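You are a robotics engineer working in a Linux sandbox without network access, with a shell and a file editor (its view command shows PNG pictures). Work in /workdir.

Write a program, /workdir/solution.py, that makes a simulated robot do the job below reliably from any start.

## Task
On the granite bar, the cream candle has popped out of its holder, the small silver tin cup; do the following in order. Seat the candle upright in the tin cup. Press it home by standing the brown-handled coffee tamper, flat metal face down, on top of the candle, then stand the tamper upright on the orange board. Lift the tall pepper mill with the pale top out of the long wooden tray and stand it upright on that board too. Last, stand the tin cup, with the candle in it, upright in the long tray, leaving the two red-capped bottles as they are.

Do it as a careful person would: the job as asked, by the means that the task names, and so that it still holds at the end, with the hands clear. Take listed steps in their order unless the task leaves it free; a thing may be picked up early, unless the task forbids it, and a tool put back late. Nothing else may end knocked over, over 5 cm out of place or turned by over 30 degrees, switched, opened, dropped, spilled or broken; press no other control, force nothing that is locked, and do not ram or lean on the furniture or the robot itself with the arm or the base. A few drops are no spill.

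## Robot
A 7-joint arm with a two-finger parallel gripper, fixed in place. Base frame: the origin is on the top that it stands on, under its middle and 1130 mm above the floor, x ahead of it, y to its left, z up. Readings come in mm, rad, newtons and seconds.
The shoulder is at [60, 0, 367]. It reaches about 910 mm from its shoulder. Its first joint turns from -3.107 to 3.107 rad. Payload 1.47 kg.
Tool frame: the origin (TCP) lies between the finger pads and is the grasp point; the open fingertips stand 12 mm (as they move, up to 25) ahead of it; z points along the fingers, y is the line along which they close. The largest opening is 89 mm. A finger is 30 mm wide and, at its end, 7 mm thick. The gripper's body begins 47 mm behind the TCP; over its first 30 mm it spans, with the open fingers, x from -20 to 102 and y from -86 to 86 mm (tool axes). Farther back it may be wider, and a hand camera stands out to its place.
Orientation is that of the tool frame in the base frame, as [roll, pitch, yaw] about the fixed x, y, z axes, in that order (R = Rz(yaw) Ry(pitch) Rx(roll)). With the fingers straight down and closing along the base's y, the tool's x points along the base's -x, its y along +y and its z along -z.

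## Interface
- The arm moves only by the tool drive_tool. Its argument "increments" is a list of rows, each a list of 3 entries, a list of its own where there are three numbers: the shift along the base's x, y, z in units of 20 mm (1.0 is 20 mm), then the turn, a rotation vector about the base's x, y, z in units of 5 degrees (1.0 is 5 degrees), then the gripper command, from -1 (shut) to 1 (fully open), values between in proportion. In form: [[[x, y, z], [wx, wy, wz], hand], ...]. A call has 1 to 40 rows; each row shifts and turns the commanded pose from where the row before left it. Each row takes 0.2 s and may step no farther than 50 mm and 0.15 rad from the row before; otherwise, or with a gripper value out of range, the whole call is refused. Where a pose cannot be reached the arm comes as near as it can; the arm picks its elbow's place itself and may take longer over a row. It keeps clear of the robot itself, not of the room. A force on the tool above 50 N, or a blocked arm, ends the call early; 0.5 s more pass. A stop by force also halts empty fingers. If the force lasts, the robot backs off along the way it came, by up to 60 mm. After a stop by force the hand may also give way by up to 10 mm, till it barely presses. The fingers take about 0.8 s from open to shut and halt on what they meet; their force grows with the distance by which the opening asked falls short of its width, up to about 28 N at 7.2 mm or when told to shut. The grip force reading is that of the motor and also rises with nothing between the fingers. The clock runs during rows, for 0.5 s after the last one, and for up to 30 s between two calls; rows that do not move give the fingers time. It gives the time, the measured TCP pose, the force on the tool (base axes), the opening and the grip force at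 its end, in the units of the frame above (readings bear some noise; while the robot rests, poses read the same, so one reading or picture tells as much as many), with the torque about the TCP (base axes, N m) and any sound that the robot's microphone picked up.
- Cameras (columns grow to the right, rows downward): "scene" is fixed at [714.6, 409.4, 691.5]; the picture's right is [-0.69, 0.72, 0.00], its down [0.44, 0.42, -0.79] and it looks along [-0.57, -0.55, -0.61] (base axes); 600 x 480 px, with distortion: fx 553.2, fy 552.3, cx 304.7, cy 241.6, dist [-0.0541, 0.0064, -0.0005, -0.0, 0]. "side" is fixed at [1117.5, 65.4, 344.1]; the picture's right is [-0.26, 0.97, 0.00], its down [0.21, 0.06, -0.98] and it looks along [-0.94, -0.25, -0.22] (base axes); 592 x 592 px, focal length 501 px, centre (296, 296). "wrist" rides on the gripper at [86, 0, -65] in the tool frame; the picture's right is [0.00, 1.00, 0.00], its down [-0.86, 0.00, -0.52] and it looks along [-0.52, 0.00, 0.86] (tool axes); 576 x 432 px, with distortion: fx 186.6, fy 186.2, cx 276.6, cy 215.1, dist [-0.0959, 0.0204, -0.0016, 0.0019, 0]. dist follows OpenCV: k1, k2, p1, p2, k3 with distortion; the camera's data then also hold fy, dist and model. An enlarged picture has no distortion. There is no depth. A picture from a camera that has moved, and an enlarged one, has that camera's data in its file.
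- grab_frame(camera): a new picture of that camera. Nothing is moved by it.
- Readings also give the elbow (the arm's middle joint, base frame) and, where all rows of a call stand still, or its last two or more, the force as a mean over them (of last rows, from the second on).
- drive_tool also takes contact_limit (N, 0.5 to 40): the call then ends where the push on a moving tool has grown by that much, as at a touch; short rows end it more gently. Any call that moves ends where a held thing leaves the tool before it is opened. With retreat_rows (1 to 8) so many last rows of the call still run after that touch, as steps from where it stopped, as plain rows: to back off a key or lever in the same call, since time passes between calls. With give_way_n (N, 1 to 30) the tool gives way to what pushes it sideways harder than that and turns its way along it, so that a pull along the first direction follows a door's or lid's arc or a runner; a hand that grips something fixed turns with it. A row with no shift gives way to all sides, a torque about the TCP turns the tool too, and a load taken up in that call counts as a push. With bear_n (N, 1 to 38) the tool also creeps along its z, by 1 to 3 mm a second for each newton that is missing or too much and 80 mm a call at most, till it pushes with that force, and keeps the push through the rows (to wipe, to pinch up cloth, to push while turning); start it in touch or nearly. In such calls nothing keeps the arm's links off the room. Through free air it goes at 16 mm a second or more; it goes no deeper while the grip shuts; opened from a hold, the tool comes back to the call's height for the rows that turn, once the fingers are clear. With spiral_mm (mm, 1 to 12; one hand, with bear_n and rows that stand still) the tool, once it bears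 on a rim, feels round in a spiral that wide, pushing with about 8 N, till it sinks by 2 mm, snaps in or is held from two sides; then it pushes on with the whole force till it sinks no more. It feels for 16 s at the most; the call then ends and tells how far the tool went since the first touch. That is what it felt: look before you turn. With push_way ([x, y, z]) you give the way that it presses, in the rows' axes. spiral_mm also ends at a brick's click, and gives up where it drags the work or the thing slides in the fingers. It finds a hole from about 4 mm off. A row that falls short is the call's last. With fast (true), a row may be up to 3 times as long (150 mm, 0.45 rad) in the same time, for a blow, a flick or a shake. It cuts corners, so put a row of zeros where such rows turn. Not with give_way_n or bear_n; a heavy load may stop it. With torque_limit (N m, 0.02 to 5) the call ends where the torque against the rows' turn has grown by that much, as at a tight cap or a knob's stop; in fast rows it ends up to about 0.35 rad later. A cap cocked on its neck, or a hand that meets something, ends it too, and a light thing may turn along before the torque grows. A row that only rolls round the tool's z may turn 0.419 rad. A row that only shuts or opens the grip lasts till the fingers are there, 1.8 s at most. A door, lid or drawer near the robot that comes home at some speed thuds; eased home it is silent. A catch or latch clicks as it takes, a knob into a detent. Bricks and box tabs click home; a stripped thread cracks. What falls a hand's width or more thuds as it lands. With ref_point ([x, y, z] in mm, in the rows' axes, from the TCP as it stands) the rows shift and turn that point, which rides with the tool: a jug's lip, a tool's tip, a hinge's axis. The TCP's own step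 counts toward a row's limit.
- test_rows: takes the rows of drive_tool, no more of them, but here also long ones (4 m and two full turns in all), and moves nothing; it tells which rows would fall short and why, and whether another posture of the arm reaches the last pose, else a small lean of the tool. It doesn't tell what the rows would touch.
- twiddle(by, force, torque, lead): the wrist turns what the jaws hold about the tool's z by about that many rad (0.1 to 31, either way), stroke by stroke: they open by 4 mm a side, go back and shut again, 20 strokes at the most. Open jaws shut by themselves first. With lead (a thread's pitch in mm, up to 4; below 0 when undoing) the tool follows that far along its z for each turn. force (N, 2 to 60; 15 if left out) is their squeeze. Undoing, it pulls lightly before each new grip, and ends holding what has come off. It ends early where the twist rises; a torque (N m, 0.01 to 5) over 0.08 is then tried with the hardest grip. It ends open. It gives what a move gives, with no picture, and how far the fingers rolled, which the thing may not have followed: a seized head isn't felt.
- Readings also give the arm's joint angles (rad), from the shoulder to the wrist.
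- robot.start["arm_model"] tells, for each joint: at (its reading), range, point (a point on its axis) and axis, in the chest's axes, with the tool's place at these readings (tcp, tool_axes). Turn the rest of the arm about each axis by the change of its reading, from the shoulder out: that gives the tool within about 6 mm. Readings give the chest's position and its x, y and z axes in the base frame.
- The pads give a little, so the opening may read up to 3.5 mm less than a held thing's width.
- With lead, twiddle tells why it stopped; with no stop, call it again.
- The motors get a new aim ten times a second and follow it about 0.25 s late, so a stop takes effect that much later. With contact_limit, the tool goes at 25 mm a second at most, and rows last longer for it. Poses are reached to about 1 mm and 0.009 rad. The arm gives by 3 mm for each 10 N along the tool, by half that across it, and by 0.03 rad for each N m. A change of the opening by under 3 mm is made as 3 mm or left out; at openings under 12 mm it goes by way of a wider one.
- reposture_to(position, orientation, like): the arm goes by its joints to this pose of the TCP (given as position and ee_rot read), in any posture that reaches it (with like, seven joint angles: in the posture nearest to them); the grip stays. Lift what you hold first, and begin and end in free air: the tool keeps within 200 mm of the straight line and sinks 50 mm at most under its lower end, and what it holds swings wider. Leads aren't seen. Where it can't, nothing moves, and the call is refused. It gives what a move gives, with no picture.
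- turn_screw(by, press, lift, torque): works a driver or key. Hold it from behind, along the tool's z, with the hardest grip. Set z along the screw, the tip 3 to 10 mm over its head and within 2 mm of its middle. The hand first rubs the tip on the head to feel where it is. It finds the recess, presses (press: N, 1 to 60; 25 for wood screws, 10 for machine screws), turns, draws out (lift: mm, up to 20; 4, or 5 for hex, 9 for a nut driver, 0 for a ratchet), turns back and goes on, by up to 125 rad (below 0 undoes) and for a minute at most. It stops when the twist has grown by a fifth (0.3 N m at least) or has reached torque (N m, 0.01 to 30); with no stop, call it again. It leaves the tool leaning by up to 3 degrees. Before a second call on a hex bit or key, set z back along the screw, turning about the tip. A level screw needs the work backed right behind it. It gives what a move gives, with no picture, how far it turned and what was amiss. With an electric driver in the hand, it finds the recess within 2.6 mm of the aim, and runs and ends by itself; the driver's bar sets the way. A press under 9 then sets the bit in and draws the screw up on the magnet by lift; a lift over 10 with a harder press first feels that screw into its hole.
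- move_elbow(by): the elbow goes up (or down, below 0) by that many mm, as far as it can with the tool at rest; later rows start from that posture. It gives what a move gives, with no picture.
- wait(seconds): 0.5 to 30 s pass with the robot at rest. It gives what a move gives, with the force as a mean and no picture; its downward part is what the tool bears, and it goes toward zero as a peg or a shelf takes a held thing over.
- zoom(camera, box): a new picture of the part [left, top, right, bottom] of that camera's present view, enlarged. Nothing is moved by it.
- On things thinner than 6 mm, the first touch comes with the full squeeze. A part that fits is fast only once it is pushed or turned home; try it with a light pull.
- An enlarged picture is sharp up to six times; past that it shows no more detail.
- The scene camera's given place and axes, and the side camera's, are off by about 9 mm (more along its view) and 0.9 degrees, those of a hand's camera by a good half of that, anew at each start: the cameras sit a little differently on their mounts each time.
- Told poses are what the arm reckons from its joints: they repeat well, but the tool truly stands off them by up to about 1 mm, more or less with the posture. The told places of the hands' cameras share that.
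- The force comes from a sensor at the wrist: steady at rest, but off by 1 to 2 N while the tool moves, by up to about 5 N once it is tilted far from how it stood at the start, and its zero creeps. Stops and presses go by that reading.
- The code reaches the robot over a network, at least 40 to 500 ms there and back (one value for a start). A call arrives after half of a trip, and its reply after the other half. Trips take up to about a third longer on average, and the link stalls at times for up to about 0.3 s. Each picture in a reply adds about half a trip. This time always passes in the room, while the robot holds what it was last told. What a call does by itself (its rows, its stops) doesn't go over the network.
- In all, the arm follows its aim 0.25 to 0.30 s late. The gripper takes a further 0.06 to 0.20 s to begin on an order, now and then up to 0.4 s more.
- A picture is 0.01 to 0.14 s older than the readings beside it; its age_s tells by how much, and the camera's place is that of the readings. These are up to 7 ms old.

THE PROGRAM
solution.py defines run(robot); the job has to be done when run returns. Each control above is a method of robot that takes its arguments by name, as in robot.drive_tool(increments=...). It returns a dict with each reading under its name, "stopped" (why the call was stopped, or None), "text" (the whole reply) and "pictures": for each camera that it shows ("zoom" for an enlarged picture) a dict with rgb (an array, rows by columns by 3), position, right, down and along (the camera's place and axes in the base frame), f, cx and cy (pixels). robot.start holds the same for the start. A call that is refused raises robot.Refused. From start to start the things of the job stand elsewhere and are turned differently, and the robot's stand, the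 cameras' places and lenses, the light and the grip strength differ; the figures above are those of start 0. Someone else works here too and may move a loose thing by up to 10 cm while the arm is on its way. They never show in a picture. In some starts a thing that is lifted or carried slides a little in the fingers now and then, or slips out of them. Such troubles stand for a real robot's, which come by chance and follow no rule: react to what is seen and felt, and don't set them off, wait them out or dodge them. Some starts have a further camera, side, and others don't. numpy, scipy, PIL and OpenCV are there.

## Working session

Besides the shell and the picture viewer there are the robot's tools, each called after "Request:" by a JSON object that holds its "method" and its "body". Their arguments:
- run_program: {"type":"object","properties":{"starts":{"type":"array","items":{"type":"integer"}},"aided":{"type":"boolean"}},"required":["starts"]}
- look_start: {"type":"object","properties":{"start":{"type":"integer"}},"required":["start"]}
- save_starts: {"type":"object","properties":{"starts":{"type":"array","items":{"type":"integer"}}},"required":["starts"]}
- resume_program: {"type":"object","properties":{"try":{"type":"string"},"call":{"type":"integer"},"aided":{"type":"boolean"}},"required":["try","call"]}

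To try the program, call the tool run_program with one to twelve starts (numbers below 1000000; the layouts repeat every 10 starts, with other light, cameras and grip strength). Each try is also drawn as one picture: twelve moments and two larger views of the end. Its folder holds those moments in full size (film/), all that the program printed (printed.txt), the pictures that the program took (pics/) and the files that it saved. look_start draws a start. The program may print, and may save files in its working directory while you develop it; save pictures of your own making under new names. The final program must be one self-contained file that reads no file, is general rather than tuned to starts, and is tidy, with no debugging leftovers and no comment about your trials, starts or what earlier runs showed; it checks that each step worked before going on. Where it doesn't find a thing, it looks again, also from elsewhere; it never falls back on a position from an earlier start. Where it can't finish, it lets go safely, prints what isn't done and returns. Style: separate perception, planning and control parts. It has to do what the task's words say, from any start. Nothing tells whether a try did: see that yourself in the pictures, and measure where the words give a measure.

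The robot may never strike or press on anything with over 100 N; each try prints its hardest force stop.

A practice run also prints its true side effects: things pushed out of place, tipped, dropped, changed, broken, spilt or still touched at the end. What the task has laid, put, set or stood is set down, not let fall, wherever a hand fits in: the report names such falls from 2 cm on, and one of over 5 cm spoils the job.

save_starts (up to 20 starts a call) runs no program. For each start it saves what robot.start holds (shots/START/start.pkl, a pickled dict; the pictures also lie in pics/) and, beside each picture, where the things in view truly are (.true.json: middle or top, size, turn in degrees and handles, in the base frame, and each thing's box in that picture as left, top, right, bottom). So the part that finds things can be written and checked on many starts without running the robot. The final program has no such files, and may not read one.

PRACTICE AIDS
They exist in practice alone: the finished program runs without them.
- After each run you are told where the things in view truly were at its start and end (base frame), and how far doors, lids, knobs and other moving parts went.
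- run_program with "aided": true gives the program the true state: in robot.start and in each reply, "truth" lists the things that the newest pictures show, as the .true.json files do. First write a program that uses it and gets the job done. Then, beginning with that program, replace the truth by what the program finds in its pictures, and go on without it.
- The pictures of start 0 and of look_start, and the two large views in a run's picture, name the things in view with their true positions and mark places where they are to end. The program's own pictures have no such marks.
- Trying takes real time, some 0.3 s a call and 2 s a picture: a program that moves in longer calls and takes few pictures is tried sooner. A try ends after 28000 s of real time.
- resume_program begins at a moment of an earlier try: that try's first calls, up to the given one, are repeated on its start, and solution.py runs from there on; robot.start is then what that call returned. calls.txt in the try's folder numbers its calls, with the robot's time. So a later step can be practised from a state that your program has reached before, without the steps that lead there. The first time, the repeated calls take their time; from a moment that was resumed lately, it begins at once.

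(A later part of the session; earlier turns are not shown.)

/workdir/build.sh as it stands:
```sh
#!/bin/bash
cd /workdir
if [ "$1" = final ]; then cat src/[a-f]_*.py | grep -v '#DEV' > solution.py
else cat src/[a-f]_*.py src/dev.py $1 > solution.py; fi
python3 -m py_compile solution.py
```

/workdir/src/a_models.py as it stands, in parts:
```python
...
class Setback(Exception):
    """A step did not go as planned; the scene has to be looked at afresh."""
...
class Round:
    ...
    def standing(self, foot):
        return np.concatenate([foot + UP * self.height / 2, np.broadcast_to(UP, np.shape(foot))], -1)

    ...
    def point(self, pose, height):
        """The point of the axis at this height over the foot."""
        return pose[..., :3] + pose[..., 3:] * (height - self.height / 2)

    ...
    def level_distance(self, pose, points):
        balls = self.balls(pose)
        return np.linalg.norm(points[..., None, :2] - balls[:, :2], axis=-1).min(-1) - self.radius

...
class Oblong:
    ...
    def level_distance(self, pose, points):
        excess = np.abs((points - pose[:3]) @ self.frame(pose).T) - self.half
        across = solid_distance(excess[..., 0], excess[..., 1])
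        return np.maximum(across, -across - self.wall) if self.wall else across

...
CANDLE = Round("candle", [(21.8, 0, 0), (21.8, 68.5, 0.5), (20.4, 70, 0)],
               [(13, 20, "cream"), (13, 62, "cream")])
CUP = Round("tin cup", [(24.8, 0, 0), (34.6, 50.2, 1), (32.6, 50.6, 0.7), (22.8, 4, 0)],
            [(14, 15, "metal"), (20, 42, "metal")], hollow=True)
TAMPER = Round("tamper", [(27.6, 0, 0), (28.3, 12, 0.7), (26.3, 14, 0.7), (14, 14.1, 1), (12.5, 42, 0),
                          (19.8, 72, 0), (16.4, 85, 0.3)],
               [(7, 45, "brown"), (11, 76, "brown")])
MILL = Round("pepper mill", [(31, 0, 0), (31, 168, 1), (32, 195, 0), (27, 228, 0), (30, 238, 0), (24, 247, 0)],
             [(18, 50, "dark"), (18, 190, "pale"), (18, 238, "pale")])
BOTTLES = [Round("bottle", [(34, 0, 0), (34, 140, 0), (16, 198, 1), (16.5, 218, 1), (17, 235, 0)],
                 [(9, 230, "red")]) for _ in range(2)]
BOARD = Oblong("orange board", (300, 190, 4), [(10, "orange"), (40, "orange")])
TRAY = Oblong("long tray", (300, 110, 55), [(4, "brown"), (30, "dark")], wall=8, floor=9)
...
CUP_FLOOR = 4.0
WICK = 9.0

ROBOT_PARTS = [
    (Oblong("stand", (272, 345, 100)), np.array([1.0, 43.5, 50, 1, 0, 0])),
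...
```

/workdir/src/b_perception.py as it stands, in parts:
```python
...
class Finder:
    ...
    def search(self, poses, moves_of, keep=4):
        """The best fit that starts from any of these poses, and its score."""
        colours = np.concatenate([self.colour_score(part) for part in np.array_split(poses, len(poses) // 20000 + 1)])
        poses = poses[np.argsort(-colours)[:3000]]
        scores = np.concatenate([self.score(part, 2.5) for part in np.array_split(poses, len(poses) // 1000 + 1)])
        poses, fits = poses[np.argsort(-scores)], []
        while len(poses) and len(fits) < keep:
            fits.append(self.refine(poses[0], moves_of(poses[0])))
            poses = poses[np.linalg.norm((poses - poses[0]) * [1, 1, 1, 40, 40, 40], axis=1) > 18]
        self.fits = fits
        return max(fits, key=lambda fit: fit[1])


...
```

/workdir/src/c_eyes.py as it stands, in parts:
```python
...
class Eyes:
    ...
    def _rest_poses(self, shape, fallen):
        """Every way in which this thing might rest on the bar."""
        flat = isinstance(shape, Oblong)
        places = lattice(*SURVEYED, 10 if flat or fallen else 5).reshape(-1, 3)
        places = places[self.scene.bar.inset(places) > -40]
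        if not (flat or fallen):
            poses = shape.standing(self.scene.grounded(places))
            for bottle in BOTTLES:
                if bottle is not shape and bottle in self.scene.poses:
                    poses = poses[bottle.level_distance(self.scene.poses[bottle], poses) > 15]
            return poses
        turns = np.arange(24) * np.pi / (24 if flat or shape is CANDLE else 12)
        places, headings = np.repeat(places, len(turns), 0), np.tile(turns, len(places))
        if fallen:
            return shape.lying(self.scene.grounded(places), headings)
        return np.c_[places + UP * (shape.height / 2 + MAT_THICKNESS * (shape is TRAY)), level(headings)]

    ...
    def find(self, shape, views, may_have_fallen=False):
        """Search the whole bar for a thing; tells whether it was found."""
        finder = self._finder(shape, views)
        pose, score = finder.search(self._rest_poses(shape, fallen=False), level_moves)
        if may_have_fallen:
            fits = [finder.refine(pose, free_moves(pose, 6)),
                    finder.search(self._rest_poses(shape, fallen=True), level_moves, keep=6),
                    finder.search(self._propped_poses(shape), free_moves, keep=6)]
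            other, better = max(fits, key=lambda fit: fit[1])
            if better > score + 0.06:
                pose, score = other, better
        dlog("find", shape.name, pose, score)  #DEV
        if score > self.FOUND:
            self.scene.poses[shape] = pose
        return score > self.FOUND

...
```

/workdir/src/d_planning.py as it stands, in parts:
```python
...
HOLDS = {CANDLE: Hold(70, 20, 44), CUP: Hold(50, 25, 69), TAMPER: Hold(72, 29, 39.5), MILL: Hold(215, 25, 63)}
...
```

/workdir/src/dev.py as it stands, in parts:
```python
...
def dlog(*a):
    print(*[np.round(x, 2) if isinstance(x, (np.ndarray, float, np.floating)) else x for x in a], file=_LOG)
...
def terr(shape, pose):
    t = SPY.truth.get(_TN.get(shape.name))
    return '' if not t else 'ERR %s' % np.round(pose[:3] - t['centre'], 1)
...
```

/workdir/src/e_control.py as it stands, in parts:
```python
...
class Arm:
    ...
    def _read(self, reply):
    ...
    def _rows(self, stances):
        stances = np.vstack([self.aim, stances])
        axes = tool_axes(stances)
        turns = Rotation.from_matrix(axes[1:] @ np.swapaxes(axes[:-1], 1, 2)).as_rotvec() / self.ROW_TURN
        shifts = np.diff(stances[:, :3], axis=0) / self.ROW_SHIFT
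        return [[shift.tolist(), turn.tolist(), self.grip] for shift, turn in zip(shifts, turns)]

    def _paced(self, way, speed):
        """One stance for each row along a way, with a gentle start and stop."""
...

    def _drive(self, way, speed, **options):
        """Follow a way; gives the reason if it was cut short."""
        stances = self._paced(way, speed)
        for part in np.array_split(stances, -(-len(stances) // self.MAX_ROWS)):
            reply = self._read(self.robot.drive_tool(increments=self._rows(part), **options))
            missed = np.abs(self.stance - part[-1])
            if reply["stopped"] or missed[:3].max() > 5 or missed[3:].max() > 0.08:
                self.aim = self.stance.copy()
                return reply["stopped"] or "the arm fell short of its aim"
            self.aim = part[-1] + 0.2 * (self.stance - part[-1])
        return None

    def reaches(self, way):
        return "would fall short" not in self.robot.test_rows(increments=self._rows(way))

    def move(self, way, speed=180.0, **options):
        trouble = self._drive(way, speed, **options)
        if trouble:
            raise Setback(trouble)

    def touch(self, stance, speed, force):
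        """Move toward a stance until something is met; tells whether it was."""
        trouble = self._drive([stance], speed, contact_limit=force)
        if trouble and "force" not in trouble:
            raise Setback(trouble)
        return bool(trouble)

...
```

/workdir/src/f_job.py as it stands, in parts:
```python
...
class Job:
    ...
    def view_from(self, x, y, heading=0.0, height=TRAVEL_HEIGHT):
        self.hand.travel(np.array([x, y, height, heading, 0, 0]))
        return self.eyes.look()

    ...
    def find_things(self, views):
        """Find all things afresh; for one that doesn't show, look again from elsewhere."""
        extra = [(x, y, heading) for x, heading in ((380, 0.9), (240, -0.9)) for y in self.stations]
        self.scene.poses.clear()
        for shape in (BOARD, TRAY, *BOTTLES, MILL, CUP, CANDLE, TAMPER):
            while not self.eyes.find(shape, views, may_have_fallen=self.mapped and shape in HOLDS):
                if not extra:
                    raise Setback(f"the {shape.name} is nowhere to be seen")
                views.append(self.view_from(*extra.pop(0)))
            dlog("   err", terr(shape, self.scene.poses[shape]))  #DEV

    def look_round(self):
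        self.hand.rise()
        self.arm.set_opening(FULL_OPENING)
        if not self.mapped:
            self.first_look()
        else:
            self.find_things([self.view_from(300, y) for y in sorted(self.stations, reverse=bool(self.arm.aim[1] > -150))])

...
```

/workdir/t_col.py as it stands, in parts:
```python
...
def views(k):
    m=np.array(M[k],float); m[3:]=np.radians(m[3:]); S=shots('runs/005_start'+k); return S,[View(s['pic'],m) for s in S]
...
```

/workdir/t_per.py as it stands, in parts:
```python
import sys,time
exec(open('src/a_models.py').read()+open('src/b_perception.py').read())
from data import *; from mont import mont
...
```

```bash
cd /workdir && ls runs runs/006_start9 && sed -n 1,400p runs/006_start9/log.txt | cut -c1-230 | awk 'NR<175'
```

```text
runs:
002_start0
003_start0
004_start0
004_start1
004_start2
004_start3
004_start4
004_start5
005_start11
005_start16
005_start3
005_start4
005_start7
005_start9
006_start9

runs/006_start9:
calls.txt
film
film.png
log.txt
pics
printed.txt
rec.pkl
solution.py
 #0 start 0  t 0.0 [414.6, 336.5, 354.1] F [0.0, 0.0, 0.0] w 88.7 0.1 
      T candle [417.0, -36.0, 35.0] 0
      T tin cup [273.0, -3.0, 25.0] 0
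      T tamper [400.0, 431.0, 43.0] 0
      T pepper pot [271.0, -250.0, 136.0] 0
      T orange board [284.0, 197.0, 2.0] 0
      T wooden tray [270.0, -330.0, 31.0] 0
 #1 drive_ 1  t 0.9 [414.8, 336.3, 354.1] F [0.0, -0.02, 0.01] w 88.7 0.1 
 #2 drive_ 31  t 7.9 [300.4, -290.8, 351.1] F [-0.3, 0.3, 0.1] w 88.7 0.2 
 #4 drive_ 8  t 10.7 [300.3, -89.9, 351.0] F [0.1, 0.1, 0.1] w 88.7 0.2 
 #6 drive_ 8  t 13.5 [300.5, 110.2, 350.9] F [-0.1, 0.1, -0.3] w 88.7 0.0 
 #8 drive_ 8  t 17.0 [300.3, 300.6, 351.0] F [0.0, -0.2, -0.5] w 88.7 0.0 
 #10 drive_ 29  t 24.0 [300.5, -490.6, 350.7] F [0.0, 0.2, -0.2] w 88.7 0.2 
find orange board [283.65 197.63   2.     0.94   0.35   0.  ] 0.89
   err ERR [-0.3  0.6  0. ]
find long tray [ 274.03 -332.48   31.     -0.01    1.      0.  ] 0.56
   err ERR [ 4.  -2.5  0. ]
find bottle [ 272.31 -344.12  130.      0.      0.      1.  ] 0.59
   err 
find bottle [ 271.96 -424.37  130.      0.      0.      1.  ] 0.68
   err 
find pepper mill [ 271.07 -250.36  136.      0.      0.      1.  ] 0.69
   err ERR [ 0.1 -0.4  0. ]
find tin cup [271.51  -1.28  25.3    0.     0.     1.  ] 0.67
   err ERR [-1.5  1.7  0.3]
find candle [417.49 -36.21  35.     0.     0.     1.  ] 0.85
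   err ERR [ 0.5 -0.2  0. ]
find tamper [400.21 431.99  42.5    0.     0.     1.  ] 0.6
   err ERR [ 0.2  1.  -0.5]
 #12 drive_ 30  t 45.5 [284.6, 197.7, 171.3] F [-0.2, 0.2, 0.1] w 88.7 0.1 
 #14 drive_ 9  t 48.5 [285.2, 197.1, 351.1] F [-0.1, 0.3, -0.1] w 88.7 0.0 
 #15 move_e 0 {'by': 150} t 49.9 [285.1, 197.3, 351.3] F [0.0, 0.1, -0.1] w 88.7 0.0 ['out of reach, approached as far as the arm can: row 1']
 #16 drive_ 31  t 56.9 [282.1, 196.8, 168.3] F [0.0, 0.2, 0.0] w 88.7 0.0 
find orange board [283.72 197.8    2.     0.94   0.35   0.  ] 0.89
   err ERR [-0.3  0.8  0. ]
find long tray [ 274.28 -332.2    31.     -0.01    1.      0.  ] 0.54
   err ERR [ 4.3 -2.2  0. ]
find bottle [ 272.24 -343.91  130.      0.      0.      1.  ] 0.55
   err 
find bottle [ 272.08 -424.23  130.      0.      0.      1.  ] 0.62
   err 
find pepper mill [ 271.16 -250.13  136.      0.      0.      1.  ] 0.65
   err ERR [ 0.2 -0.1  0. ]
find tin cup [271.35  -1.42  25.3    0.     0.     1.  ] 0.64
   err ERR [-1.6  1.6  0.3]
find candle [417.43 -36.15  35.     0.     0.     1.  ] 0.78
   err ERR [ 0.4 -0.2  0. ]
find tamper [400.2  432.07  42.5    0.     0.     1.  ] 0.62
   err ERR [ 0.2  1.1 -0.5]
mount [ 1.2  -1.51  2.56] [-0.1  -0.01 -0.41]
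=== STEP seat the candle in the cup
 #18 drive_ 9  t 78.6 [282.1, 197.5, 349.3] F [0.2, 0.2, -0.4] w 88.7 0.0 
 #19 drive_ 23  t 84.0 [270.3, -1.0, 219.2] F [0.0, -0.1, -0.4] w 88.7 0.1 
measure tin cup [273.95  -3.12  25.3    0.     0.     1.  ] 0.87 [273.74  -3.75  25.15   0.     0.03   1.  ] 0.91 ERR [ 0.9 -0.1  0.3]
 #22 drive_ 7  t 87.1 [270.4, -1.0, 348.8] F [0.0, 0.2, -0.2] w 88.7 0.1 
grasps [(3.1, [-0.0, 0.0, 20.0]), (3.1, [-15.0, 0.0, 20.0]), (3.1, [15.0, 0.0, 20.0])]
 #23 test every row is in reach
 #24 drive_ 8  t 90.3 [469.2, -36.7, 348.6] F [-0.7, -0.1, -0.1] w 88.7 0.0 
 #25 drive_ 1  t 91.7 [469.0, -36.5, 348.6] F [-0.38, 0.14, -0.02] w 72.0 0.1 
  check orange board 0.96 0.79 0.93
  check long tray 0.84 1.58 0.64
  check tin cup 0.65 3.43 1.0
  check candle 0.9 0.72 1.0
 #27 drive_ 10  t 95.2 [443.0, -35.8, 143.2] F [0.1, 0.2, 0.2] w 72.0 0.2 
measure candle [417.16 -35.56  35.     0.     0.     1.  ] 0.86 [414.67 -35.65  32.83  -0.04   0.     1.  ] 0.87 ERR [0.2 0.4 0. ]
 #30 drive_ 18 {'contact_limit': 6} t 100.5 [417.6, -35.3, 73.3] F [0.1, 0.0, -0.4] w 72.0 0.0 
 #31 drive_ 1  t 102.7 [417.7, -35.2, 73.6] F [-0.12, 0.17, 0.26] w 44.1 27.6 
      T candle [417.0, -35.0, 35.0] 1
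placings 1.57 [ 0.06  0.   20.23]
 #32 test every row is in reach
 #33 drive_ 4  t 104.9 [417.7, -35.1, 87.3] F [0.2, -0.1, -1.3] w 44.1 28.1 
      T candle [417.0, -35.0, 49.0] 1
 #34 drive_ 8  t 107.3 [337.7, -22.6, 88.5] F [0.0, -0.2, -1.3] w 44.1 28.4 
      T candle [337.0, -23.0, 50.0] 1
load candle same 0.84 near 0.65 [ 2.73  0.03  4.49  0.05  0.   -0.  ] far 0.66 [ 3.01  0.03  4.67  0.06  0.   -0.  ] ERR [ 0.2  0.3 -0.1]
 #36 drive_ 3  t 109.7 [334.1, -20.7, 87.9] F [0.1, -0.1, -1.1] w 44.1 27.5 
      T candle [333.0, -21.0, 50.0] 1
 #37 drive_ 6  t 111.7 [333.7, -20.8, 134.7] F [0.1, 0.0, -1.2] w 44.1 27.8 
      T candle [333.0, -21.0, 96.0] 1
 #38 drive_ 7  t 113.9 [273.8, -3.2, 134.2] F [0.2, 0.0, -1.2] w 44.1 27.9 
      T candle [273.0, -3.0, 96.0] 0
load candle same 0.89 near 0.88 [-1.07  0.    0.2  -0.03  0.   -0.  ] far 0.87 [-1.78  0.   -0.2  -0.04  0.   -0.  ] ERR [ 0.5 -0.1 -0.4]
  check tin cup 0.43 2.8 0.82
 #40 drive_ 35 {'contact_limit': 4} t 119.6 [273.7, -2.8, 98.2] F [0.1, 0.2, -1.6] w 44.1 28.1 ['stopped in row 21: the force on the tool changed by as much as was asked; the commanded pose now lies on the r']
      T candle [273.0, -3.0, 60.0] 0
 #41 drive_ 8 {'bear_n': 8, 'push_way': [0, 0, -1], 'spiral_mm': 3} t 124.8 [274.1, -3.1, 77.5] F [-0.32, -0.06, 3.69] w 44.1 27.8 ['the tool went since the first touch: [0.2, -0.1, -19.1]', 'stopped in row 8: it sank and bears ag
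      T candle [273.0, -3.0, 39.0] 0
 #42 drive_ 1  t 126.2 [274.1, -3.1, 77.4] F [-0.42, 0.04, 0.0] w 63.6 0.1 
 #43 drive_ 9  t 128.7 [303.7, -3.2, 157.4] F [-0.1, 0.2, -0.5] w 63.6 0.0 
measure candle [273.78  -2.46  38.9    0.    -0.     1.  ] 0.73 [277.32  -2.4   40.52  -0.1   -0.     1.  ] 0.71 ERR [ 0.8  0.5 -0.1]
measure tin cup [273.67  -2.63  25.3    0.     0.     1.  ] 0.71 [274.58  -2.95  27.04   0.02   0.02   1.  ] 0.73 ERR [0.7 0.4 0.3]
=== STEP press the candle home with the tamper
 #47 drive_ 10  t 133.0 [330.1, -3.0, 350.2] F [0.2, 0.2, -0.1] w 63.6 0.1 
grasps [(4.4, [-75.0, 0.0, 30.0]), (5.6, [-75.0, 0.0, 40.0]), (6.4, [-75.0, 0.0, 20.0])]
 #48 test every row is in reach
 #49 drive_ 14  t 137.4 [418.8, 362.6, 350.4] F [0.1, 0.2, -0.3] w 63.6 0.1 
 #50 drive_ 1  t 138.9 [418.8, 362.5, 350.2] F [0.02, 0.23, -0.38] w 67.6 0.1 
  check tamper 0.74 0.42 1.0
 #52 drive_ 11  t 142.4 [409.1, 398.4, 132.9] F [-0.2, 0.1, -0.3] w 67.6 0.0 
measure tamper [400.43 431.24  42.5    0.     0.     1.  ] 0.8 [400.57 431.17  42.38   0.01  -0.     1.  ] 0.81 ERR [ 0.4  0.2 -0.5]
 #55 drive_ 18 {'contact_limit': 6} t 147.8 [399.7, 433.3, 67.8] F [-0.4, 0.1, -0.3] w 67.6 0.1 
 #56 drive_ 1  t 149.4 [399.8, 433.2, 67.9] F [-0.36, 0.14, -0.1] w 39.1 27.8 
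placings 1.3 [-59.97   0.    30.19]
 #57 test every row is in reach
 #58 drive_ 4  t 151.5 [399.5, 433.5, 81.9] F [-0.3, 0.4, -3.7] w 39.1 27.8 
      T tamper [400.0, 431.0, 57.0] 0
 #59 drive_ 11  t 154.5 [393.1, 346.0, 82.8] F [0.0, 0.1, -3.7] w 39.1 27.9 
      T tamper [395.0, 345.0, 58.0] 0
      T tamper [395.0, 345.0, 57.0] 0
load tamper same 0.61 near 0.58 [-0.42  0.34 -0.26 -0.01  0.   -0.  ] far 0.55 [-0.98  0.79 -0.7  -0.03  0.02 -0.  ] ERR [-0.2 -0.3  0.4]
 #61 drive_ 11  t 158.5 [371.2, 235.4, 82.2] F [0.0, 0.2, -3.7] w 39.1 27.8 
      T tamper [373.0, 234.0, 57.0] 0
      T tamper [373.0, 235.0, 57.0] 0
load tamper same 0.63 near 0.61 [-0.36  0.24 -0.41  0.01 -0.01 -0.  ] far 0.61 [-0.25  0.17 -0.36  0.01 -0.01 -0.  ] ERR [-0.1 -0.8 -0.2]
 #63 drive_ 10  t 162.3 [327.2, 133.9, 82.0] F [-0.8, 0.3, -3.8] w 39.1 27.9 
      T tamper [329.0, 133.0, 57.0] 0
      T tamper [329.0, 132.0, 57.0] 0
load tamper same 0.66 near 0.66 [ 0.48 -0.35 -0.29  0.02 -0.01 -0.  ] far 0.66 [ 0.09 -0.06 -0.37  0.01 -0.01 -0.  ] ERR [-0.1  0.7 -0.4]
 #65 drive_ 8  t 165.7 [296.8, 68.0, 82.2] F [-0.3, 0.2, -3.8] w 39.1 28.0 
      T tamper [298.0, 67.0, 57.0] 0
load tamper same 0.56 near 0.58 [-0.48  0.62 -0.    0.01 -0.01 -0.  ] far 0.43 [ 2.49 -3.21 -1.83  0.17 -0.22 -0.04] ERR [ 0.1 -0.7 -0.2]
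 #67 drive_ 3  t 168.1 [295.1, 64.9, 82.3] F [-0.2, 0.3, -3.6] w 39.1 28.0 
      T tamper [296.0, 63.0, 57.0] 0
 #68 drive_ 6  t 170.1 [295.8, 64.6, 128.5] F [-0.2, 0.3, -3.8] w 39.1 27.5 
      T tamper [297.0, 63.0, 103.0] 0
 #69 drive_ 3  t 171.8 [291.6, 52.3, 128.6] F [0.0, 0.4, -3.7] w 39.1 28.0 
      T tamper [292.0, 51.0, 103.0] 0
      T tamper [293.0, 51.0, 103.0] 0
load tamper same 0.59 near 0.54 [ 0.58 -0.8   0.41  0.03 -0.05 -0.  ] far 0.55 [ 0.64 -0.9   0.45  0.05 -0.06 -0.  ] ERR [-0.2 -0.4  0.2]
  check tin cup 0.49 2.31 0.81
  check candle 0.5 0.36 0.73
 #71 drive_ 3  t 174.3 [291.7, 52.5, 128.6] F [-0.06, 0.42, -3.71] w 39.1 27.9 
 #72 drive_ 5  t 176.1 [292.4, 52.2, 160.6] F [-0.3, 0.2, -3.7] w 39.1 28.4 
      T tamper [293.0, 51.0, 135.0] 0
 #73 drive_ 7  t 178.3 [272.8, -1.4, 161.2] F [-0.4, 0.1, -3.9] w 39.1 28.0 
      T tamper [273.0, -3.0, 136.0] 0
load tamper same 0.6 near 0.59 [-0.27  0.46 -0.22  0.   -0.   -0.  ] far 0.57 [-0.06  0.11 -0.05  0.01 -0.02 -0.  ] ERR [ 0.7 -0.3 -0.2]
  check tin cup 0.48 3.72 0.81
 #75 drive_ 16 {'contact_limit': 4} t 182.4 [272.6, -0.4, 142.0] F [-0.1, 0.4, -3.6] w 39.1 27.6 ['stopped in row 13: the force on the tool changed by as much as was asked; the commanded pose now lies on the r']
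      T tamper [273.0, -2.0, 117.0] 0
 #76 drive_ 8 {'bear_n': 18.0, 'push_way': [0, 0, -1]} t 184.8 [274.2, -2.3, 141.7] F [-2.82, 0.83, 13.82] w 39.1 27.5 
      T candle [274.0, -3.0, 39.0] 1
      T tamper [275.0, -3.0, 117.0] 1
 #77 drive_ 1  t 187.0 [274.1, -2.2, 142.0] F [-0.39, 0.05, -0.78] w 59.3 0.1 
      T candle [273.0, -3.0, 39.0] 0
      T tamper [273.0, -3.0, 117.0] 0
 #78 wait 0 {'seconds': 2.0} t 189.8 [274.1, -2.2, 141.9] F [-0.3, 0.01, -0.34] w 59.3 0.1 
 #79 drive_ 9  t 192.4 [293.9, -37.6, 209.8] F [-0.1, 0.5, -0.3] w 59.3 0.0 
=== SETBACK the arm fell short of its aim
 #80 drive_ 8  t 194.8 [312.3, -70.7, 350.0] F [0.0, 0.2, -0.5] w 59.3 0.1 
 #81 drive_ 1  t 196.4 [312.3, -70.7, 349.8] F [-0.06, 0.2, -0.39] w 88.7 0.0 
 #82 drive_ 15  t 200.2 [300.0, 300.1, 349.6] F [-0.1, 0.0, 0.0] w 88.7 0.1 
 #84 drive_ 8  t 203.0 [299.3, 109.6, 349.7] F [-0.4, 0.1, -0.4] w 88.7 0.1 
 #86 drive_ 8  t 205.7 [299.8, -89.8, 349.8] F [0.0, 0.0, -0.2] w 88.7 0.1 
 #88 drive_ 8  t 208.5 [300.1, -291.1, 349.8] F [-0.1, -0.1, -0.1] w 88.7 0.1 
 #90 move_e 0 {'by': 150} t 210.1 [300.2, -290.3, 349.6] F [-0.1, 0.2, -0.4] w 88.7 0.1 ['out of reach, approached as far as the arm can: row 1']
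 #91 drive_ 8  t 212.5 [300.2, -489.6, 349.6] F [-0.4, -0.1, -0.1] w 88.7 0.1 
find orange board [283.67 197.6    2.     0.93   0.36   0.  ] 0.85
   err ERR [-0.3  0.6  0. ]
find long tray [ 274.28 -331.08   31.     -0.01    1.      0.  ] 0.57
   err ERR [ 4.3 -1.1  0. ]
find bottle [ 272.64 -344.4   130.      0.      0.      1.  ] 0.59
   err 
find bottle [ 271.63 -424.44  130.      0.      0.      1.  ] 0.62
   err 
find pepper mill [ 271.36 -250.79  136.      0.      0.      1.  ] 0.7
   err ERR [ 0.4 -0.8  0. ]
find tin cup [271.49  -4.76  25.3    0.     0.     1.  ] 0.39
 #93 drive_ 9  t 233.2 [380.4, -489.7, 349.7] F [0.2, 0.6, -0.7] w 88.7 0.1 
find tin cup [271.49  -4.77  25.3    0.     0.     1.  ] 0.36
 #95 drive_ 8  t 240.2 [379.5, -289.2, 350.0] F [-0.1, -0.1, 0.0] w 88.7 0.0 
find tin cup [271.79  -4.38  25.3    0.     0.     1.  ] 0.38
 #97 drive_ 8  t 247.8 [379.9, -89.3, 350.6] F [-0.2, -0.1, 0.1] w 88.7 0.1 
find tin cup [271.73  -2.45  24.59  -0.01  -0.04   1.  ] 0.39
```

View /workdir/start0/pics/000_scene.png

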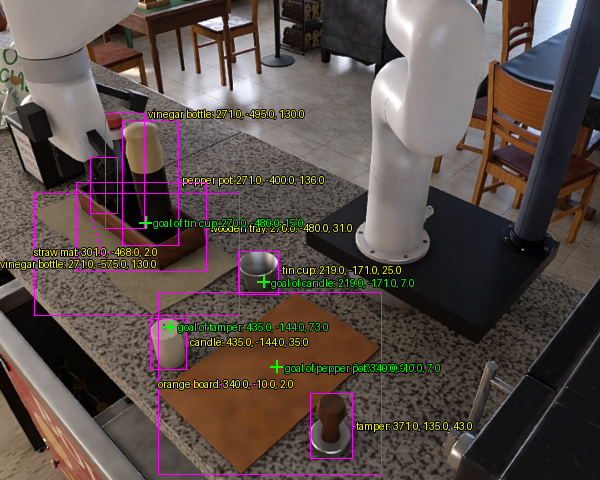

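```bash
cd /workdir && python3 - <<'E'
import re
p='src/e_control.py'; s=open(p).read()
old=s[s.index("    def _drive(self, way, speed, **options):"):s.index("    def reaches(self, way):")]
new='''    def _drive(self, way, speed, **options):
        """Follow a way; gives the reason if it was cut short."""
        stances = self._paced(way, speed)
        for part in np.array_split(stances, -(-len(stances) // self.MAX_ROWS)):
            reply = self._read(self.robot.drive_tool(increments=self._rows(part), **options))
            self.aim = part[-1] + (1 if reply["stopped"] or self.misses(part[-1], 2.5) else 0.2) * (self.stance - part[-1])
            if reply["stopped"]:
                return reply["stopped"]
        return None

    def misses(self, stance, tolerance):
        return np.abs((self.stance - stance) * [1, 1, 1, 70, 70, 70]).max() > tolerance

'''
s=s.replace(old,new)
old=s[s.index("    def move(self, way, speed=180.0, **options):"):s.index("    def touch(")]
new='''    def move(self, way, speed=180.0, **options):
        """Follow a way to its end, and make up for what the arm gave way before."""
        trouble = self._drive(way, speed, **options)
        if not trouble and self.misses(way[-1], 2.5):
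            trouble = self._drive(way[-1:], min(speed, 50), **options)
        if trouble or self.misses(way[-1], 6):
            raise Setback(trouble or "the arm fell short of its aim")

'''
s=s.replace(old,new)
open(p,'w').write(s)

p='src/c_eyes.py'; s=open(p).read()
s=s.replace('''            for bottle in BOTTLES:
                if bottle is not shape and bottle in self.scene.poses:
                    poses = poses[bottle.level_distance(self.scene.poses[bottle], poses) > 15]
            return poses
''','''            for other, pose in self.scene.poses.items():
                if other in BOTTLES and other is not shape:
                    poses = poses[other.level_distance(pose, poses) > 15]
                if (shape, other) in STACKED:
                    poses = np.vstack([poses, shape.standing(other.point(pose, STACKED[shape, other]))])
            return poses
''')
s=s.replace('''        """Search the whole bar for a thing; tells whether it was found."""''','''        """Search the whole bar for a thing and note its likeliest pose; tells whether that is convincing."""''')
s=s.replace('''        if score > self.FOUND:
            self.scene.poses[shape] = pose
        return score > self.FOUND''','''        self.scene.poses[shape] = pose
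        return score > self.FOUND''')
s=s.replace('''dlog("find", shape.name, pose, score)''','''dlog("find", shape.name, pose, score, terr(shape, pose))''')
open(p,'w').write(s)

p='src/a_models.py'; s=open(p).read()
s=s.replace("WICK = 9.0\n","WICK = 9.0\nSTACKED = {(CANDLE, CUP): CUP_FLOOR, (TAMPER, CANDLE): CANDLE.height}\n")
open(p,'w').write(s)

p='src/f_job.py'; s=open(p).read()
old=s[s.index("        self.scene.poses.clear()"):s.index("    def look_round")]
new='''        self.scene.poses.clear()
        missing = [BOARD, TRAY, *BOTTLES, MILL, CUP, CANDLE, TAMPER]
        for station in [None, None] + extra:
            if station:
                views.append(self.view_from(*station))
            missing = [shape for shape in missing if not self.eyes.find(shape, views, self.mapped and shape in HOLDS)]
            if not missing:
                return
        raise Setback(f"the {missing[0].name} is nowhere to be seen")

'''
s=s.replace(old,new)
open(p,'w').write(s)
p='src/b_perception.py'; s=open(p).read()
s=s.replace("        self.fits = fits\n","")
open(p,'w').write(s)
E
./build.sh; cat > lg.sh <<'E'
#!/bin/bash
# brief view of a run's logs
for d in "$@"; do echo "== $d"; grep -E "^===|Traceback|Error|^cpu|left the tool|heard" $d/log.txt | cut -c1-${W:-150}; done
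E
chmod +x lg.sh
```

```text
(no output)
```

Request:
{"method": "run_program", "body": {"starts": [9,0,3,7], "aided": true}}

```text
start 9: the program ran to its end; ended at 598 s after 270 calls; force stops 0; side effects: tin cup tipped; tin cup is still touched; picture: runs/007_start9/film.png
truly, at the start (base frame, mm): candle middle [417.0, -36.0, 35.0], turned -32.0 degrees; tin cup middle [273.0, -3.0, 25.0], turned -9.0 degrees; tamper middle [400.0, 431.0, 43.0], turned 30.0 degrees; orange board middle [284.0, 197.0, 2.0], turned 111.0 degrees; pepper pot middle [271.0, -250.0, 136.0], turned 90.0 degrees; wooden tray middle [270.0, -330.0, 31.0], turned 90.0 degrees; microwave power dial middle [398.0, 471.0, 212.0], turned to 180.0 degrees (shut 0.0, open 180.0); microwave timer dial middle [398.0, 471.0, 106.0], turned to -0.0 degrees (shut 0.0, open 300.0); microwave door middle [159.0, 498.0, 154.0], turned to 0.0 degrees (shut 0.0, open 100.0); dark plate middle [125.0, 640.0, 303.0], turned 90.0 degrees
truly, at the end (base frame, mm): candle middle [150.0, -244.0, 57.0], turned -35.0 degrees; tin cup middle [140.0, -243.0, 47.0], turned -4.0 degrees; tamper middle [358.0, 263.0, 47.0], turned 60.0 degrees; orange board middle [284.0, 197.0, 2.0], turned 111.0 degrees; pepper pot middle [276.0, 185.0, 128.0], turned 90.0 degrees; wooden tray middle [273.0, -331.0, 31.0], turned 89.0 degrees; vinegar bottle middle [273.0, -346.0, 130.0], turned -106.0 degrees; straw mat middle [301.0, -318.0, 2.0], its own corners [[403.0, -553.0, 2.0], [401.0, -96.0, 2.0], [205.0, -87.0, 2.0], [206.0, -543.0, 2.0]], 100% lying open; vinegar bottle middle [271.0, -426.0, 130.0], turned -144.0 degrees; steel dish middle [85.0, -120.0, -236.0], turned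 90.0 degrees; enamel dish middle [85.0, -500.0, -230.0], turned 90.0 degrees
truly, parts that move: microwave power dial turns from 0 (shut) to 180 (open) degrees: 180 at the start, 180 to 180 on the way, 180 at the end; microwave timer dial turns from 0 (shut) to 300 (open) degrees: -0 at the start, -0 to -0 on the way, -0 at the end; microwave door turns from 0 (shut) to 100 (open) degrees: 0 at the start, 0 to 0 on the way, 0 at the end; bottle cooler right lid slides from 0 (shut) to 470 (open) mm: 0 at the start, 0 to 0 on the way, 0 at the end; bottle cooler left lid slides from 0 (shut) to 470 (open) mm: 460 at the start, 460 to 460 on the way, 460 at the end; microwave turntable turns from 0 (shut) to 90 (open) degrees: 0 at the start, 0 to 0 on the way, 0 at the end
Setback: there is no clear way for the tin cup
Setback: there is no clear way for the tin cup
Setback: the tin cup slid in the fingers
Setback: the tin cup slid in the fingers
Setting the tin cup down where it is: the tin cup does not sit in the fingers as it did
Setback: nothing was felt under the tin cup
Setting the tin cup down where it is: the tin cup does not sit in the fingers as it did
Setback: nothing was felt under the tin cup
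Not done: stand the cup in the tray

start 0: the program ran to its end; ended at 565 s after 221 calls; force stops 0; side effects: tin cup tipped; vela was not pressed home; picture: runs/007_start0/film.png
truly, at the start (base frame, mm): candle middle [435.0, -144.0, 35.0], turned -54.0 degrees; tin cup middle [219.0, -171.0, 25.0], turned -12.0 degrees; tamper middle [371.0, 135.0, 43.0], turned 56.0 degrees; orange board middle [340.0, -10.0, 2.0], turned 90.0 degrees; pepper pot middle [271.0, -400.0, 136.0], turned 90.0 degrees; wooden tray middle [270.0, -480.0, 31.0], turned 90.0 degrees; vinegar bottle middle [271.0, -495.0, 130.0], turned -105.0 degrees; straw mat middle [301.0, -468.0, 2.0], its own corners [[403.0, -703.0, 2.0], [401.0, -246.0, 2.0], [204.0, -237.0, 2.0], [206.0, -694.0, 2.0]], 100% lying open; vinegar bottle middle [271.0, -575.0, 130.0], turned -143.0 degrees
truly, at the end (base frame, mm): candle middle [158.0, -264.0, 22.0], turned -57.0 degrees; tin cup middle [182.0, -244.0, 41.0], turned -158.0 degrees; tamper middle [342.0, 33.0, 47.0], turned -17.0 degrees; orange board middle [340.0, -10.0, 2.0], turned 90.0 degrees; pepper pot middle [271.0, -400.0, 136.0], turned 90.0 degrees; wooden tray middle [270.0, -480.0, 31.0], turned 90.0 degrees; microwave power dial middle [398.0, 321.0, 212.0], turned to 180.0 degrees (shut 0.0, open 180.0); microwave timer dial middle [398.0, 321.0, 106.0], turned to -0.0 degrees (shut 0.0, open 300.0)
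truly, parts that move: microwave power dial turns from 0 (shut) to 180 (open) degrees: 180 at the start, 180 to 180 on the way, 180 at the end; microwave timer dial turns from 0 (shut) to 300 (open) degrees: -0 at the start, -0 to -0 on the way, -0 at the end; microwave door turns from 0 (shut) to 100 (open) degrees: 0 at the start, 0 to 0 on the way, 0 at the end; bottle cooler right lid slides from 0 (shut) to 470 (open) mm: 0 at the start, 0 to 0 on the way, 0 at the end; bottle cooler left lid slides from 0 (shut) to 470 (open) mm: 460 at the start, 460 to 460 on the way, 460 at the end; microwave turntable turns from 0 (shut) to 90 (open) degrees: 0 at the start, 0 to 0 on the way, 0 at the end
Setback: the tin cup has been moved
Setback: the tamper slid in the fingers
Setback: there is no clear way for the candle
Setting the candle down where it is: the candle does not sit in the fingers as it did
Setback: the candle has been moved
Setback: the candle has been moved
Setback: the candle has been moved
Not done: stand the candle up again; seat the candle in the cup; press the candle home with the tamper; stand the pepper mill on the board; stand the cup in the tray

start 3: the program ran to its end; ended at 532 s after 212 calls; force stops 0; side effects: tin cup tipped; picture: runs/007_start3/film.png
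truly, at the start (base frame, mm): candle middle [391.0, -143.0, 35.0], turned -54.0 degrees; tin cup middle [132.0, -199.0, 25.0], turned 60.0 degrees; tamper middle [371.0, 182.0, 43.0], turned 143.0 degrees; orange board middle [340.0, -10.0, 2.0], turned 90.0 degrees; pepper pot middle [274.0, -374.0, 136.0], turned -93.0 degrees; wooden tray middle [270.0, -480.0, 31.0], turned 90.0 degrees; microwave power dial middle [398.0, 321.0, 212.0], turned to 180.0 degrees (shut 0.0, open 180.0); microwave timer dial middle [398.0, 321.0, 106.0], turned to -0.0 degrees (shut 0.0, open 300.0)
truly, at the end (base frame, mm): candle middle [76.0, -367.0, 35.0], turned -56.0 degrees; tin cup middle [67.0, -253.0, 29.0], turned 61.0 degrees; tamper middle [239.0, -141.0, 43.0], turned 150.0 degrees; orange board middle [340.0, -10.0, 2.0], turned 90.0 degrees; pepper pot middle [274.0, -374.0, 136.0], turned -93.0 degrees; wooden tray middle [270.0, -480.0, 31.0], turned 90.0 degrees; vinegar bottle middle [270.0, -495.0, 130.0], turned -105.0 degrees; vinegar bottle middle [270.0, -575.0, 130.0], turned -143.0 degrees
truly, parts that move: microwave power dial turns from 0 (shut) to 180 (open) degrees: 180 at the start, 180 to 180 on the way, 180 at the end; microwave timer dial turns from 0 (shut) to 300 (open) degrees: -0 at the start, -0 to -0 on the way, -0 at the end; microwave door turns from 0 (shut) to 100 (open) degrees: 0 at the start, 0 to 0 on the way, 0 at the end; bottle cooler right lid slides from 0 (shut) to 470 (open) mm: 0 at the start, 0 to 0 on the way, 0 at the end; bottle cooler left lid slides from 0 (shut) to 470 (open) mm: 460 at the start, 460 to 460 on the way, 460 at the end; microwave turntable turns from 0 (shut) to 90 (open) degrees: 0 at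 the start, 0 to 0 on the way, 0 at the end
Setback: the candle has been moved
Setback: there is no clear way for the candle
Setback: the candle has been moved
Setback: the tin cup has been moved
Setback: the tin cup has been moved
Setback: the tin cup has been moved
Not done: stand the tin cup up again; seat the candle in the cup; press the candle home with the tamper; stand the tamper on the board; stand the pepper mill on the board; stand the cup in the tray

start 7: the program ran to its end; ended at 412 s after 197 calls; force stops 0; side effects: tamper is still touched; picture: runs/007_start7/film.png
truly, at the start (base frame, mm): candle middle [450.0, -80.0, 35.0], turned 90.0 degrees; tin cup middle [461.0, -187.0, 25.0], turned -41.0 degrees; tamper middle [401.0, 313.0, 43.0], turned 59.0 degrees; orange board middle [371.0, 89.0, 2.0], turned -92.0 degrees; pepper pot middle [271.0, -300.0, 136.0], turned 90.0 degrees; wooden tray middle [270.0, -380.0, 31.0], turned 90.0 degrees; vinegar bottle middle [271.0, -395.0, 130.0], turned -105.0 degrees; straw mat middle [301.0, -368.0, 2.0], its own corners [[403.0, -603.0, 2.0], [401.0, -146.0, 2.0], [204.0, -137.0, 2.0], [206.0, -594.0, 2.0]], 100% lying open
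truly, at the end (base frame, mm): candle middle [453.0, -194.0, 40.0], turned 89.0 degrees; tin cup middle [452.0, -193.0, 25.0], turned -41.0 degrees; tamper middle [458.0, -46.0, 52.0], turned 52.0 degrees; orange board middle [371.0, 89.0, 2.0], turned -92.0 degrees; pepper pot middle [271.0, -300.0, 136.0], turned 90.0 degrees; wooden tray middle [270.0, -380.0, 31.0], turned 90.0 degrees; straw mat middle [301.0, -368.0, 2.0], its own corners [[403.0, -603.0, 2.0], [401.0, -146.0, 2.0], [204.0, -137.0, 2.0], [206.0, -594.0, 2.0]], 100% lying open; vinegar bottle middle [271.0, -395.0, 130.0], turned -105.0 degrees; bottle cooler right lid middle [367.0, 33.0, -296.0], slid to 0.0 (shut 0.0, open 470.0); bottle cooler left lid middle [367.0, -22.0, -318.0], slid to 460.0 (shut 0.0, open 470.0)
truly, parts that move: microwave power dial turns from 0 (shut) to 180 (open) degrees: 180 at the start, 180 to 180 on the way, 180 at the end; microwave timer dial turns from 0 (shut) to 300 (open) degrees: -0 at the start, -0 to -0 on the way, -0 at the end; microwave door turns from 0 (shut) to 100 (open) degrees: 0 at the start, 0 to 0 on the way, 0 at the end; bottle cooler right lid slides from 0 (shut) to 470 (open) mm: 0 at the start, 0 to 0 on the way, 0 at the end; bottle cooler left lid slides from 0 (shut) to 470 (open) mm: 460 at the start, 460 to 460 on the way, 460 at the end; microwave turntable turns from 0 (shut) to 90 (open) degrees: 0 at the start, 0 to 0 on the way, 0 at the end
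Setback: the tin cup has been moved
Setback: the candle slid in the fingers
Setback: the tamper slid in the fingers
Setback: nothing was felt under the tamper
Setback: nothing was felt under the tamper
Setback: nothing was felt under the tamper
Not done: press the candle home with the tamper; stand the tamper on the board; stand the pepper mill on the board; stand the cup in the tray
```

```bash
cd /workdir && cat > sb.sh <<'E'
#!/bin/bash
# context before each setback: sb.sh dir nlines [which]
awk -v n=$2 -v w=${3:-0} '{a[NR]=$0} /=== SETBACK/{k++; if(w==0||w==k){for(i=NR-n;i<=NR;i++) print substr(a[i],1,215); print "-----"}}' $1/log.txt
E
chmod +x sb.sh; ./sb.sh runs/007_start0 7 1; ./sb.sh runs/007_start0 12 2; awk '/=== SETBACK/{k++} k==2' runs/007_start0/log.txt | cut -c1-200 | head -90
```

```text
      T tin cup [219.0, -171.0, 71.0] 0
 #64 drive_ 18  t 157.2 [218.5, -170.3, 134.3] F [0.2, 0.0, -0.8] w 44.0 27.9 
      T candle [212.0, -171.0, 95.0] 6
      T tin cup [208.0, -152.0, 25.0] 0
      T candle [212.0, -171.0, 95.0] 7
load candle same 0.32 near 0.7 [-6.92  0.01 -1.26  0.07 -0.   -0.  ] far 0.53 [-27.68  -0.02 -18.7   -0.3    0.    -0.05] ERR [4.6 0.6 1.3]
  check tin cup 0.17 14.87 0.84
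=== SETBACK the tin cup has been moved
-----
 #122 drive_ 10  t 284.9 [392.5, 122.7, 138.1] F [-0.1, 0.0, 0.0] w 68.0 0.1 
  check orange board 0.85 2.81 0.68
measure tamper [370.89 135.21  42.5    0.     0.     1.  ] 0.74 [370.45 135.43  41.71   0.    -0.     1.  ] 0.76 ERR [-0.1  0.2 -0.5]
 #125 drive_ 18 {'contact_limit': 6} t 290.5 [368.6, 136.3, 68.0] F [0.1, -0.1, -0.1] w 68.0 0.1 
 #126 drive_ 1  t 292.1 [369.0, 136.4, 68.2] F [0.24, 0.06, 0.05] w 39.2 28.3 
placings 0.51 [-29.94   0.    20.  ]
 #127 test every row is in reach
 #128 drive_ 4  t 294.4 [369.6, 136.1, 83.3] F [0.1, -0.2, -3.4] w 39.2 27.7 
      T tamper [372.0, 135.0, 58.0] 0
 #129 drive_ 9  t 297.1 [330.2, 57.7, 83.0] F [-0.3, 0.1, -3.2] w 39.2 27.8 
      T tamper [333.0, 58.0, 51.0] 2
load tamper same 0.32 near 0.54 [ 0.46 -0.16 -6.52  0.02 -0.01 -0.  ] far 0.58 [ 9.43 -3.46 -4.85  0.27 -0.1  -0.04] ERR [-0.7 -1.   6.3]
=== SETBACK the tamper slid in the fingers
-----
=== SETBACK the tamper slid in the fingers
load tamper same 0.65 near 0.54 [-0.52  0.19  0.01  0.   -0.   -0.  ] far 0.54 [-0.58  0.21  0.01  0.   -0.   -0.  ] ERR [ 8.8 -4.5  1.5]
placings 2.41 [-95.13   0.     3.24]
 #132 test every row is in reach
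 #133 drive_ 3  t 300.6 [330.4, 57.1, 93.6] F [-0.2, 0.0, -3.5] w 39.2 28.2 
      T tamper [333.0, 57.0, 61.0] 2
 #134 drive_ 20  t 305.4 [343.2, 64.0, 82.9] F [0.4, 0.0, -3.1] w 39.2 27.8 
      T tamper [343.0, 52.0, 53.0] 16
load tamper same 0.63 near 0.5 [-0.06 -0.7  -0.06  0.    0.01 -0.  ] far 0.51 [-0.24 -2.66 -5.   -0.01 -0.09 -0.  ] ERR [-1.7 -8.4  4.2]
 #136 drive_ 14 {'contact_limit': 4} t 307.6 [343.1, 63.8, 82.3] F [0.3, 0.0, -3.3] w 39.2 27.8 ['stopped in row 3: the force on the tool changed by as much as was asked; the commanded pose now lies o
      T tamper [343.0, 52.0, 52.0] 16
 #137 drive_ 1  t 308.8 [343.1, 63.9, 82.4] F [0.21, -0.02, -0.41] w 59.1 0.1 
      T tamper [342.0, 33.0, 47.0] 0
 #138 drive_ 12  t 312.1 [342.3, 59.0, 350.1] F [0.2, -0.1, 0.0] w 59.1 0.0 
 #139 drive_ 1  t 313.5 [342.3, 59.1, 349.9] F [0.1, -0.15, 0.06] w 88.8 0.2 
 #140 drive_ 16  t 317.6 [299.2, 109.4, 350.2] F [0.3, -0.1, 0.3] w 88.8 0.1 
 #142 drive_ 8  t 320.4 [300.0, -90.5, 349.8] F [0.3, 0.1, 0.4] w 88.8 0.0 
 #144 move_e 0 {'by': 150} t 322.4 [300.0, -90.6, 349.7] F [0.2, 0.0, 0.2] w 88.8 0.1 ['out of reach, approached as far as the arm can: row 1']
 #145 drive_ 8  t 324.8 [298.9, -290.1, 349.8] F [0.1, 0.1, 0.1] w 88.8 0.1 
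 #147 move_e 0 {'by': 150} t 326.6 [299.0, -289.6, 349.6] F [0.0, 0.0, 0.3] w 88.8 0.1 ['out of reach, approached as far as the arm can: row 1']
 #148 drive_ 8  t 329.1 [300.9, -490.2, 350.1] F [0.1, -0.1, 0.2] w 88.8 0.1 
find orange board [340.04  -9.87   2.     1.     0.     0.  ] 0.89 ERR [0.  0.1 0. ]
find long tray [ 271.17 -480.59   31.     -0.      1.      0.  ] 0.55 ERR [ 1.2 -0.6  0. ]
find bottle [ 272.27 -495.01  130.      0.      0.      1.  ] 0.54 
find bottle [ 272.6  -573.55  130.      0.      0.      1.  ] 0.59 
find pepper mill [ 271.14 -401.06  136.      0.      0.      1.  ] 0.65 ERR [ 0.1 -1.1  0. ]
find tin cup [ 204.39 -152.91   32.53    0.38    0.05    0.93] 0.61 ERR [-4.6 -0.9  7.5]
find candle [ 208.2  -151.26   39.37    0.03   -0.07    1.  ] 0.64 ERR [-0.8  0.7  0.4]
find tamper [341.73  33.31  46.5    0.     0.     1.  ] 0.81 ERR [-0.3  0.3 -0.5]
=== STEP seat the candle in the cup
 #150 drive_ 16  t 362.2 [205.3, -152.5, 220.1] F [0.2, 0.3, -0.1] w 88.8 0.0 
measure tin cup [ 201.65 -154.83   32.53    0.37    0.07    0.92] 0.7 [ 204.03 -154.79   28.63    0.24    0.11    0.96] 0.79 ERR [-7.3 -2.8  7.5]
 #153 drive_ 7  t 365.5 [205.6, -152.7, 350.7] F [0.2, 0.0, 0.3] w 88.8 0.1 
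grasps [(3.3, [-15.0, 0.0, 20.0]), (3.5, [-60.0, 0.0, 30.0]), (3.6, [-45.0, 0.0, 30.0])]
 #154 test every row is in reach
 #155 move_e 0 {'by': 150} t 367.3 [205.5, -152.8, 350.6] F [0.0, 0.1, 0.2] w 88.8 0.1 ['out of reach, approached as far as the arm can: row 1']
 #156 drive_ 9  t 369.9 [260.0, -167.8, 350.4] F [0.1, -0.1, 0.3] w 88.8 0.1 
 #157 drive_ 1  t 371.6 [259.8, -167.7, 350.3] F [0.01, 0.01, 0.14] w 72.1 0.1 
  check orange board 0.88 2.13 0.6
  check pepper mill 0.62 3.66 0.71
  check tin cup 0.74 2.25 1.0
  check candle 0.82 0.7 0.81
  check tamper 0.79 0.88 1.0
 #159 drive_ 10  t 375.2 [235.1, -160.8, 148.3] F [0.1, 0.2, 0.2] w 72.1 0.0 
  check tin cup 0.47 5.37 0.8
measure candle [ 209.15 -151.58   39.37    0.03   -0.07    1.  ] 0.5 [ 198.07 -151.     42.63    0.57   -0.1     0.81] 0.66 ERR [0.2 0.4 0.4]
 #162 drive_ 19 {'contact_limit': 6} t 381.1 [219.2, -155.4, 74.5] F [0.0, 0.2, 0.3] w 72.1 0.1 
 #163 drive_ 1  t 383.2 [221.7, -156.3, 77.9] F [0.58, 0.83, 9.48] w 44.0 27.2 
      T candle [208.0, -153.0, 39.0] 1
      T tin cup [208.0, -152.0, 25.0] 0
placings 9.46 [ 75.02   0.   -15.43]
 #164 test every row is in reach
```

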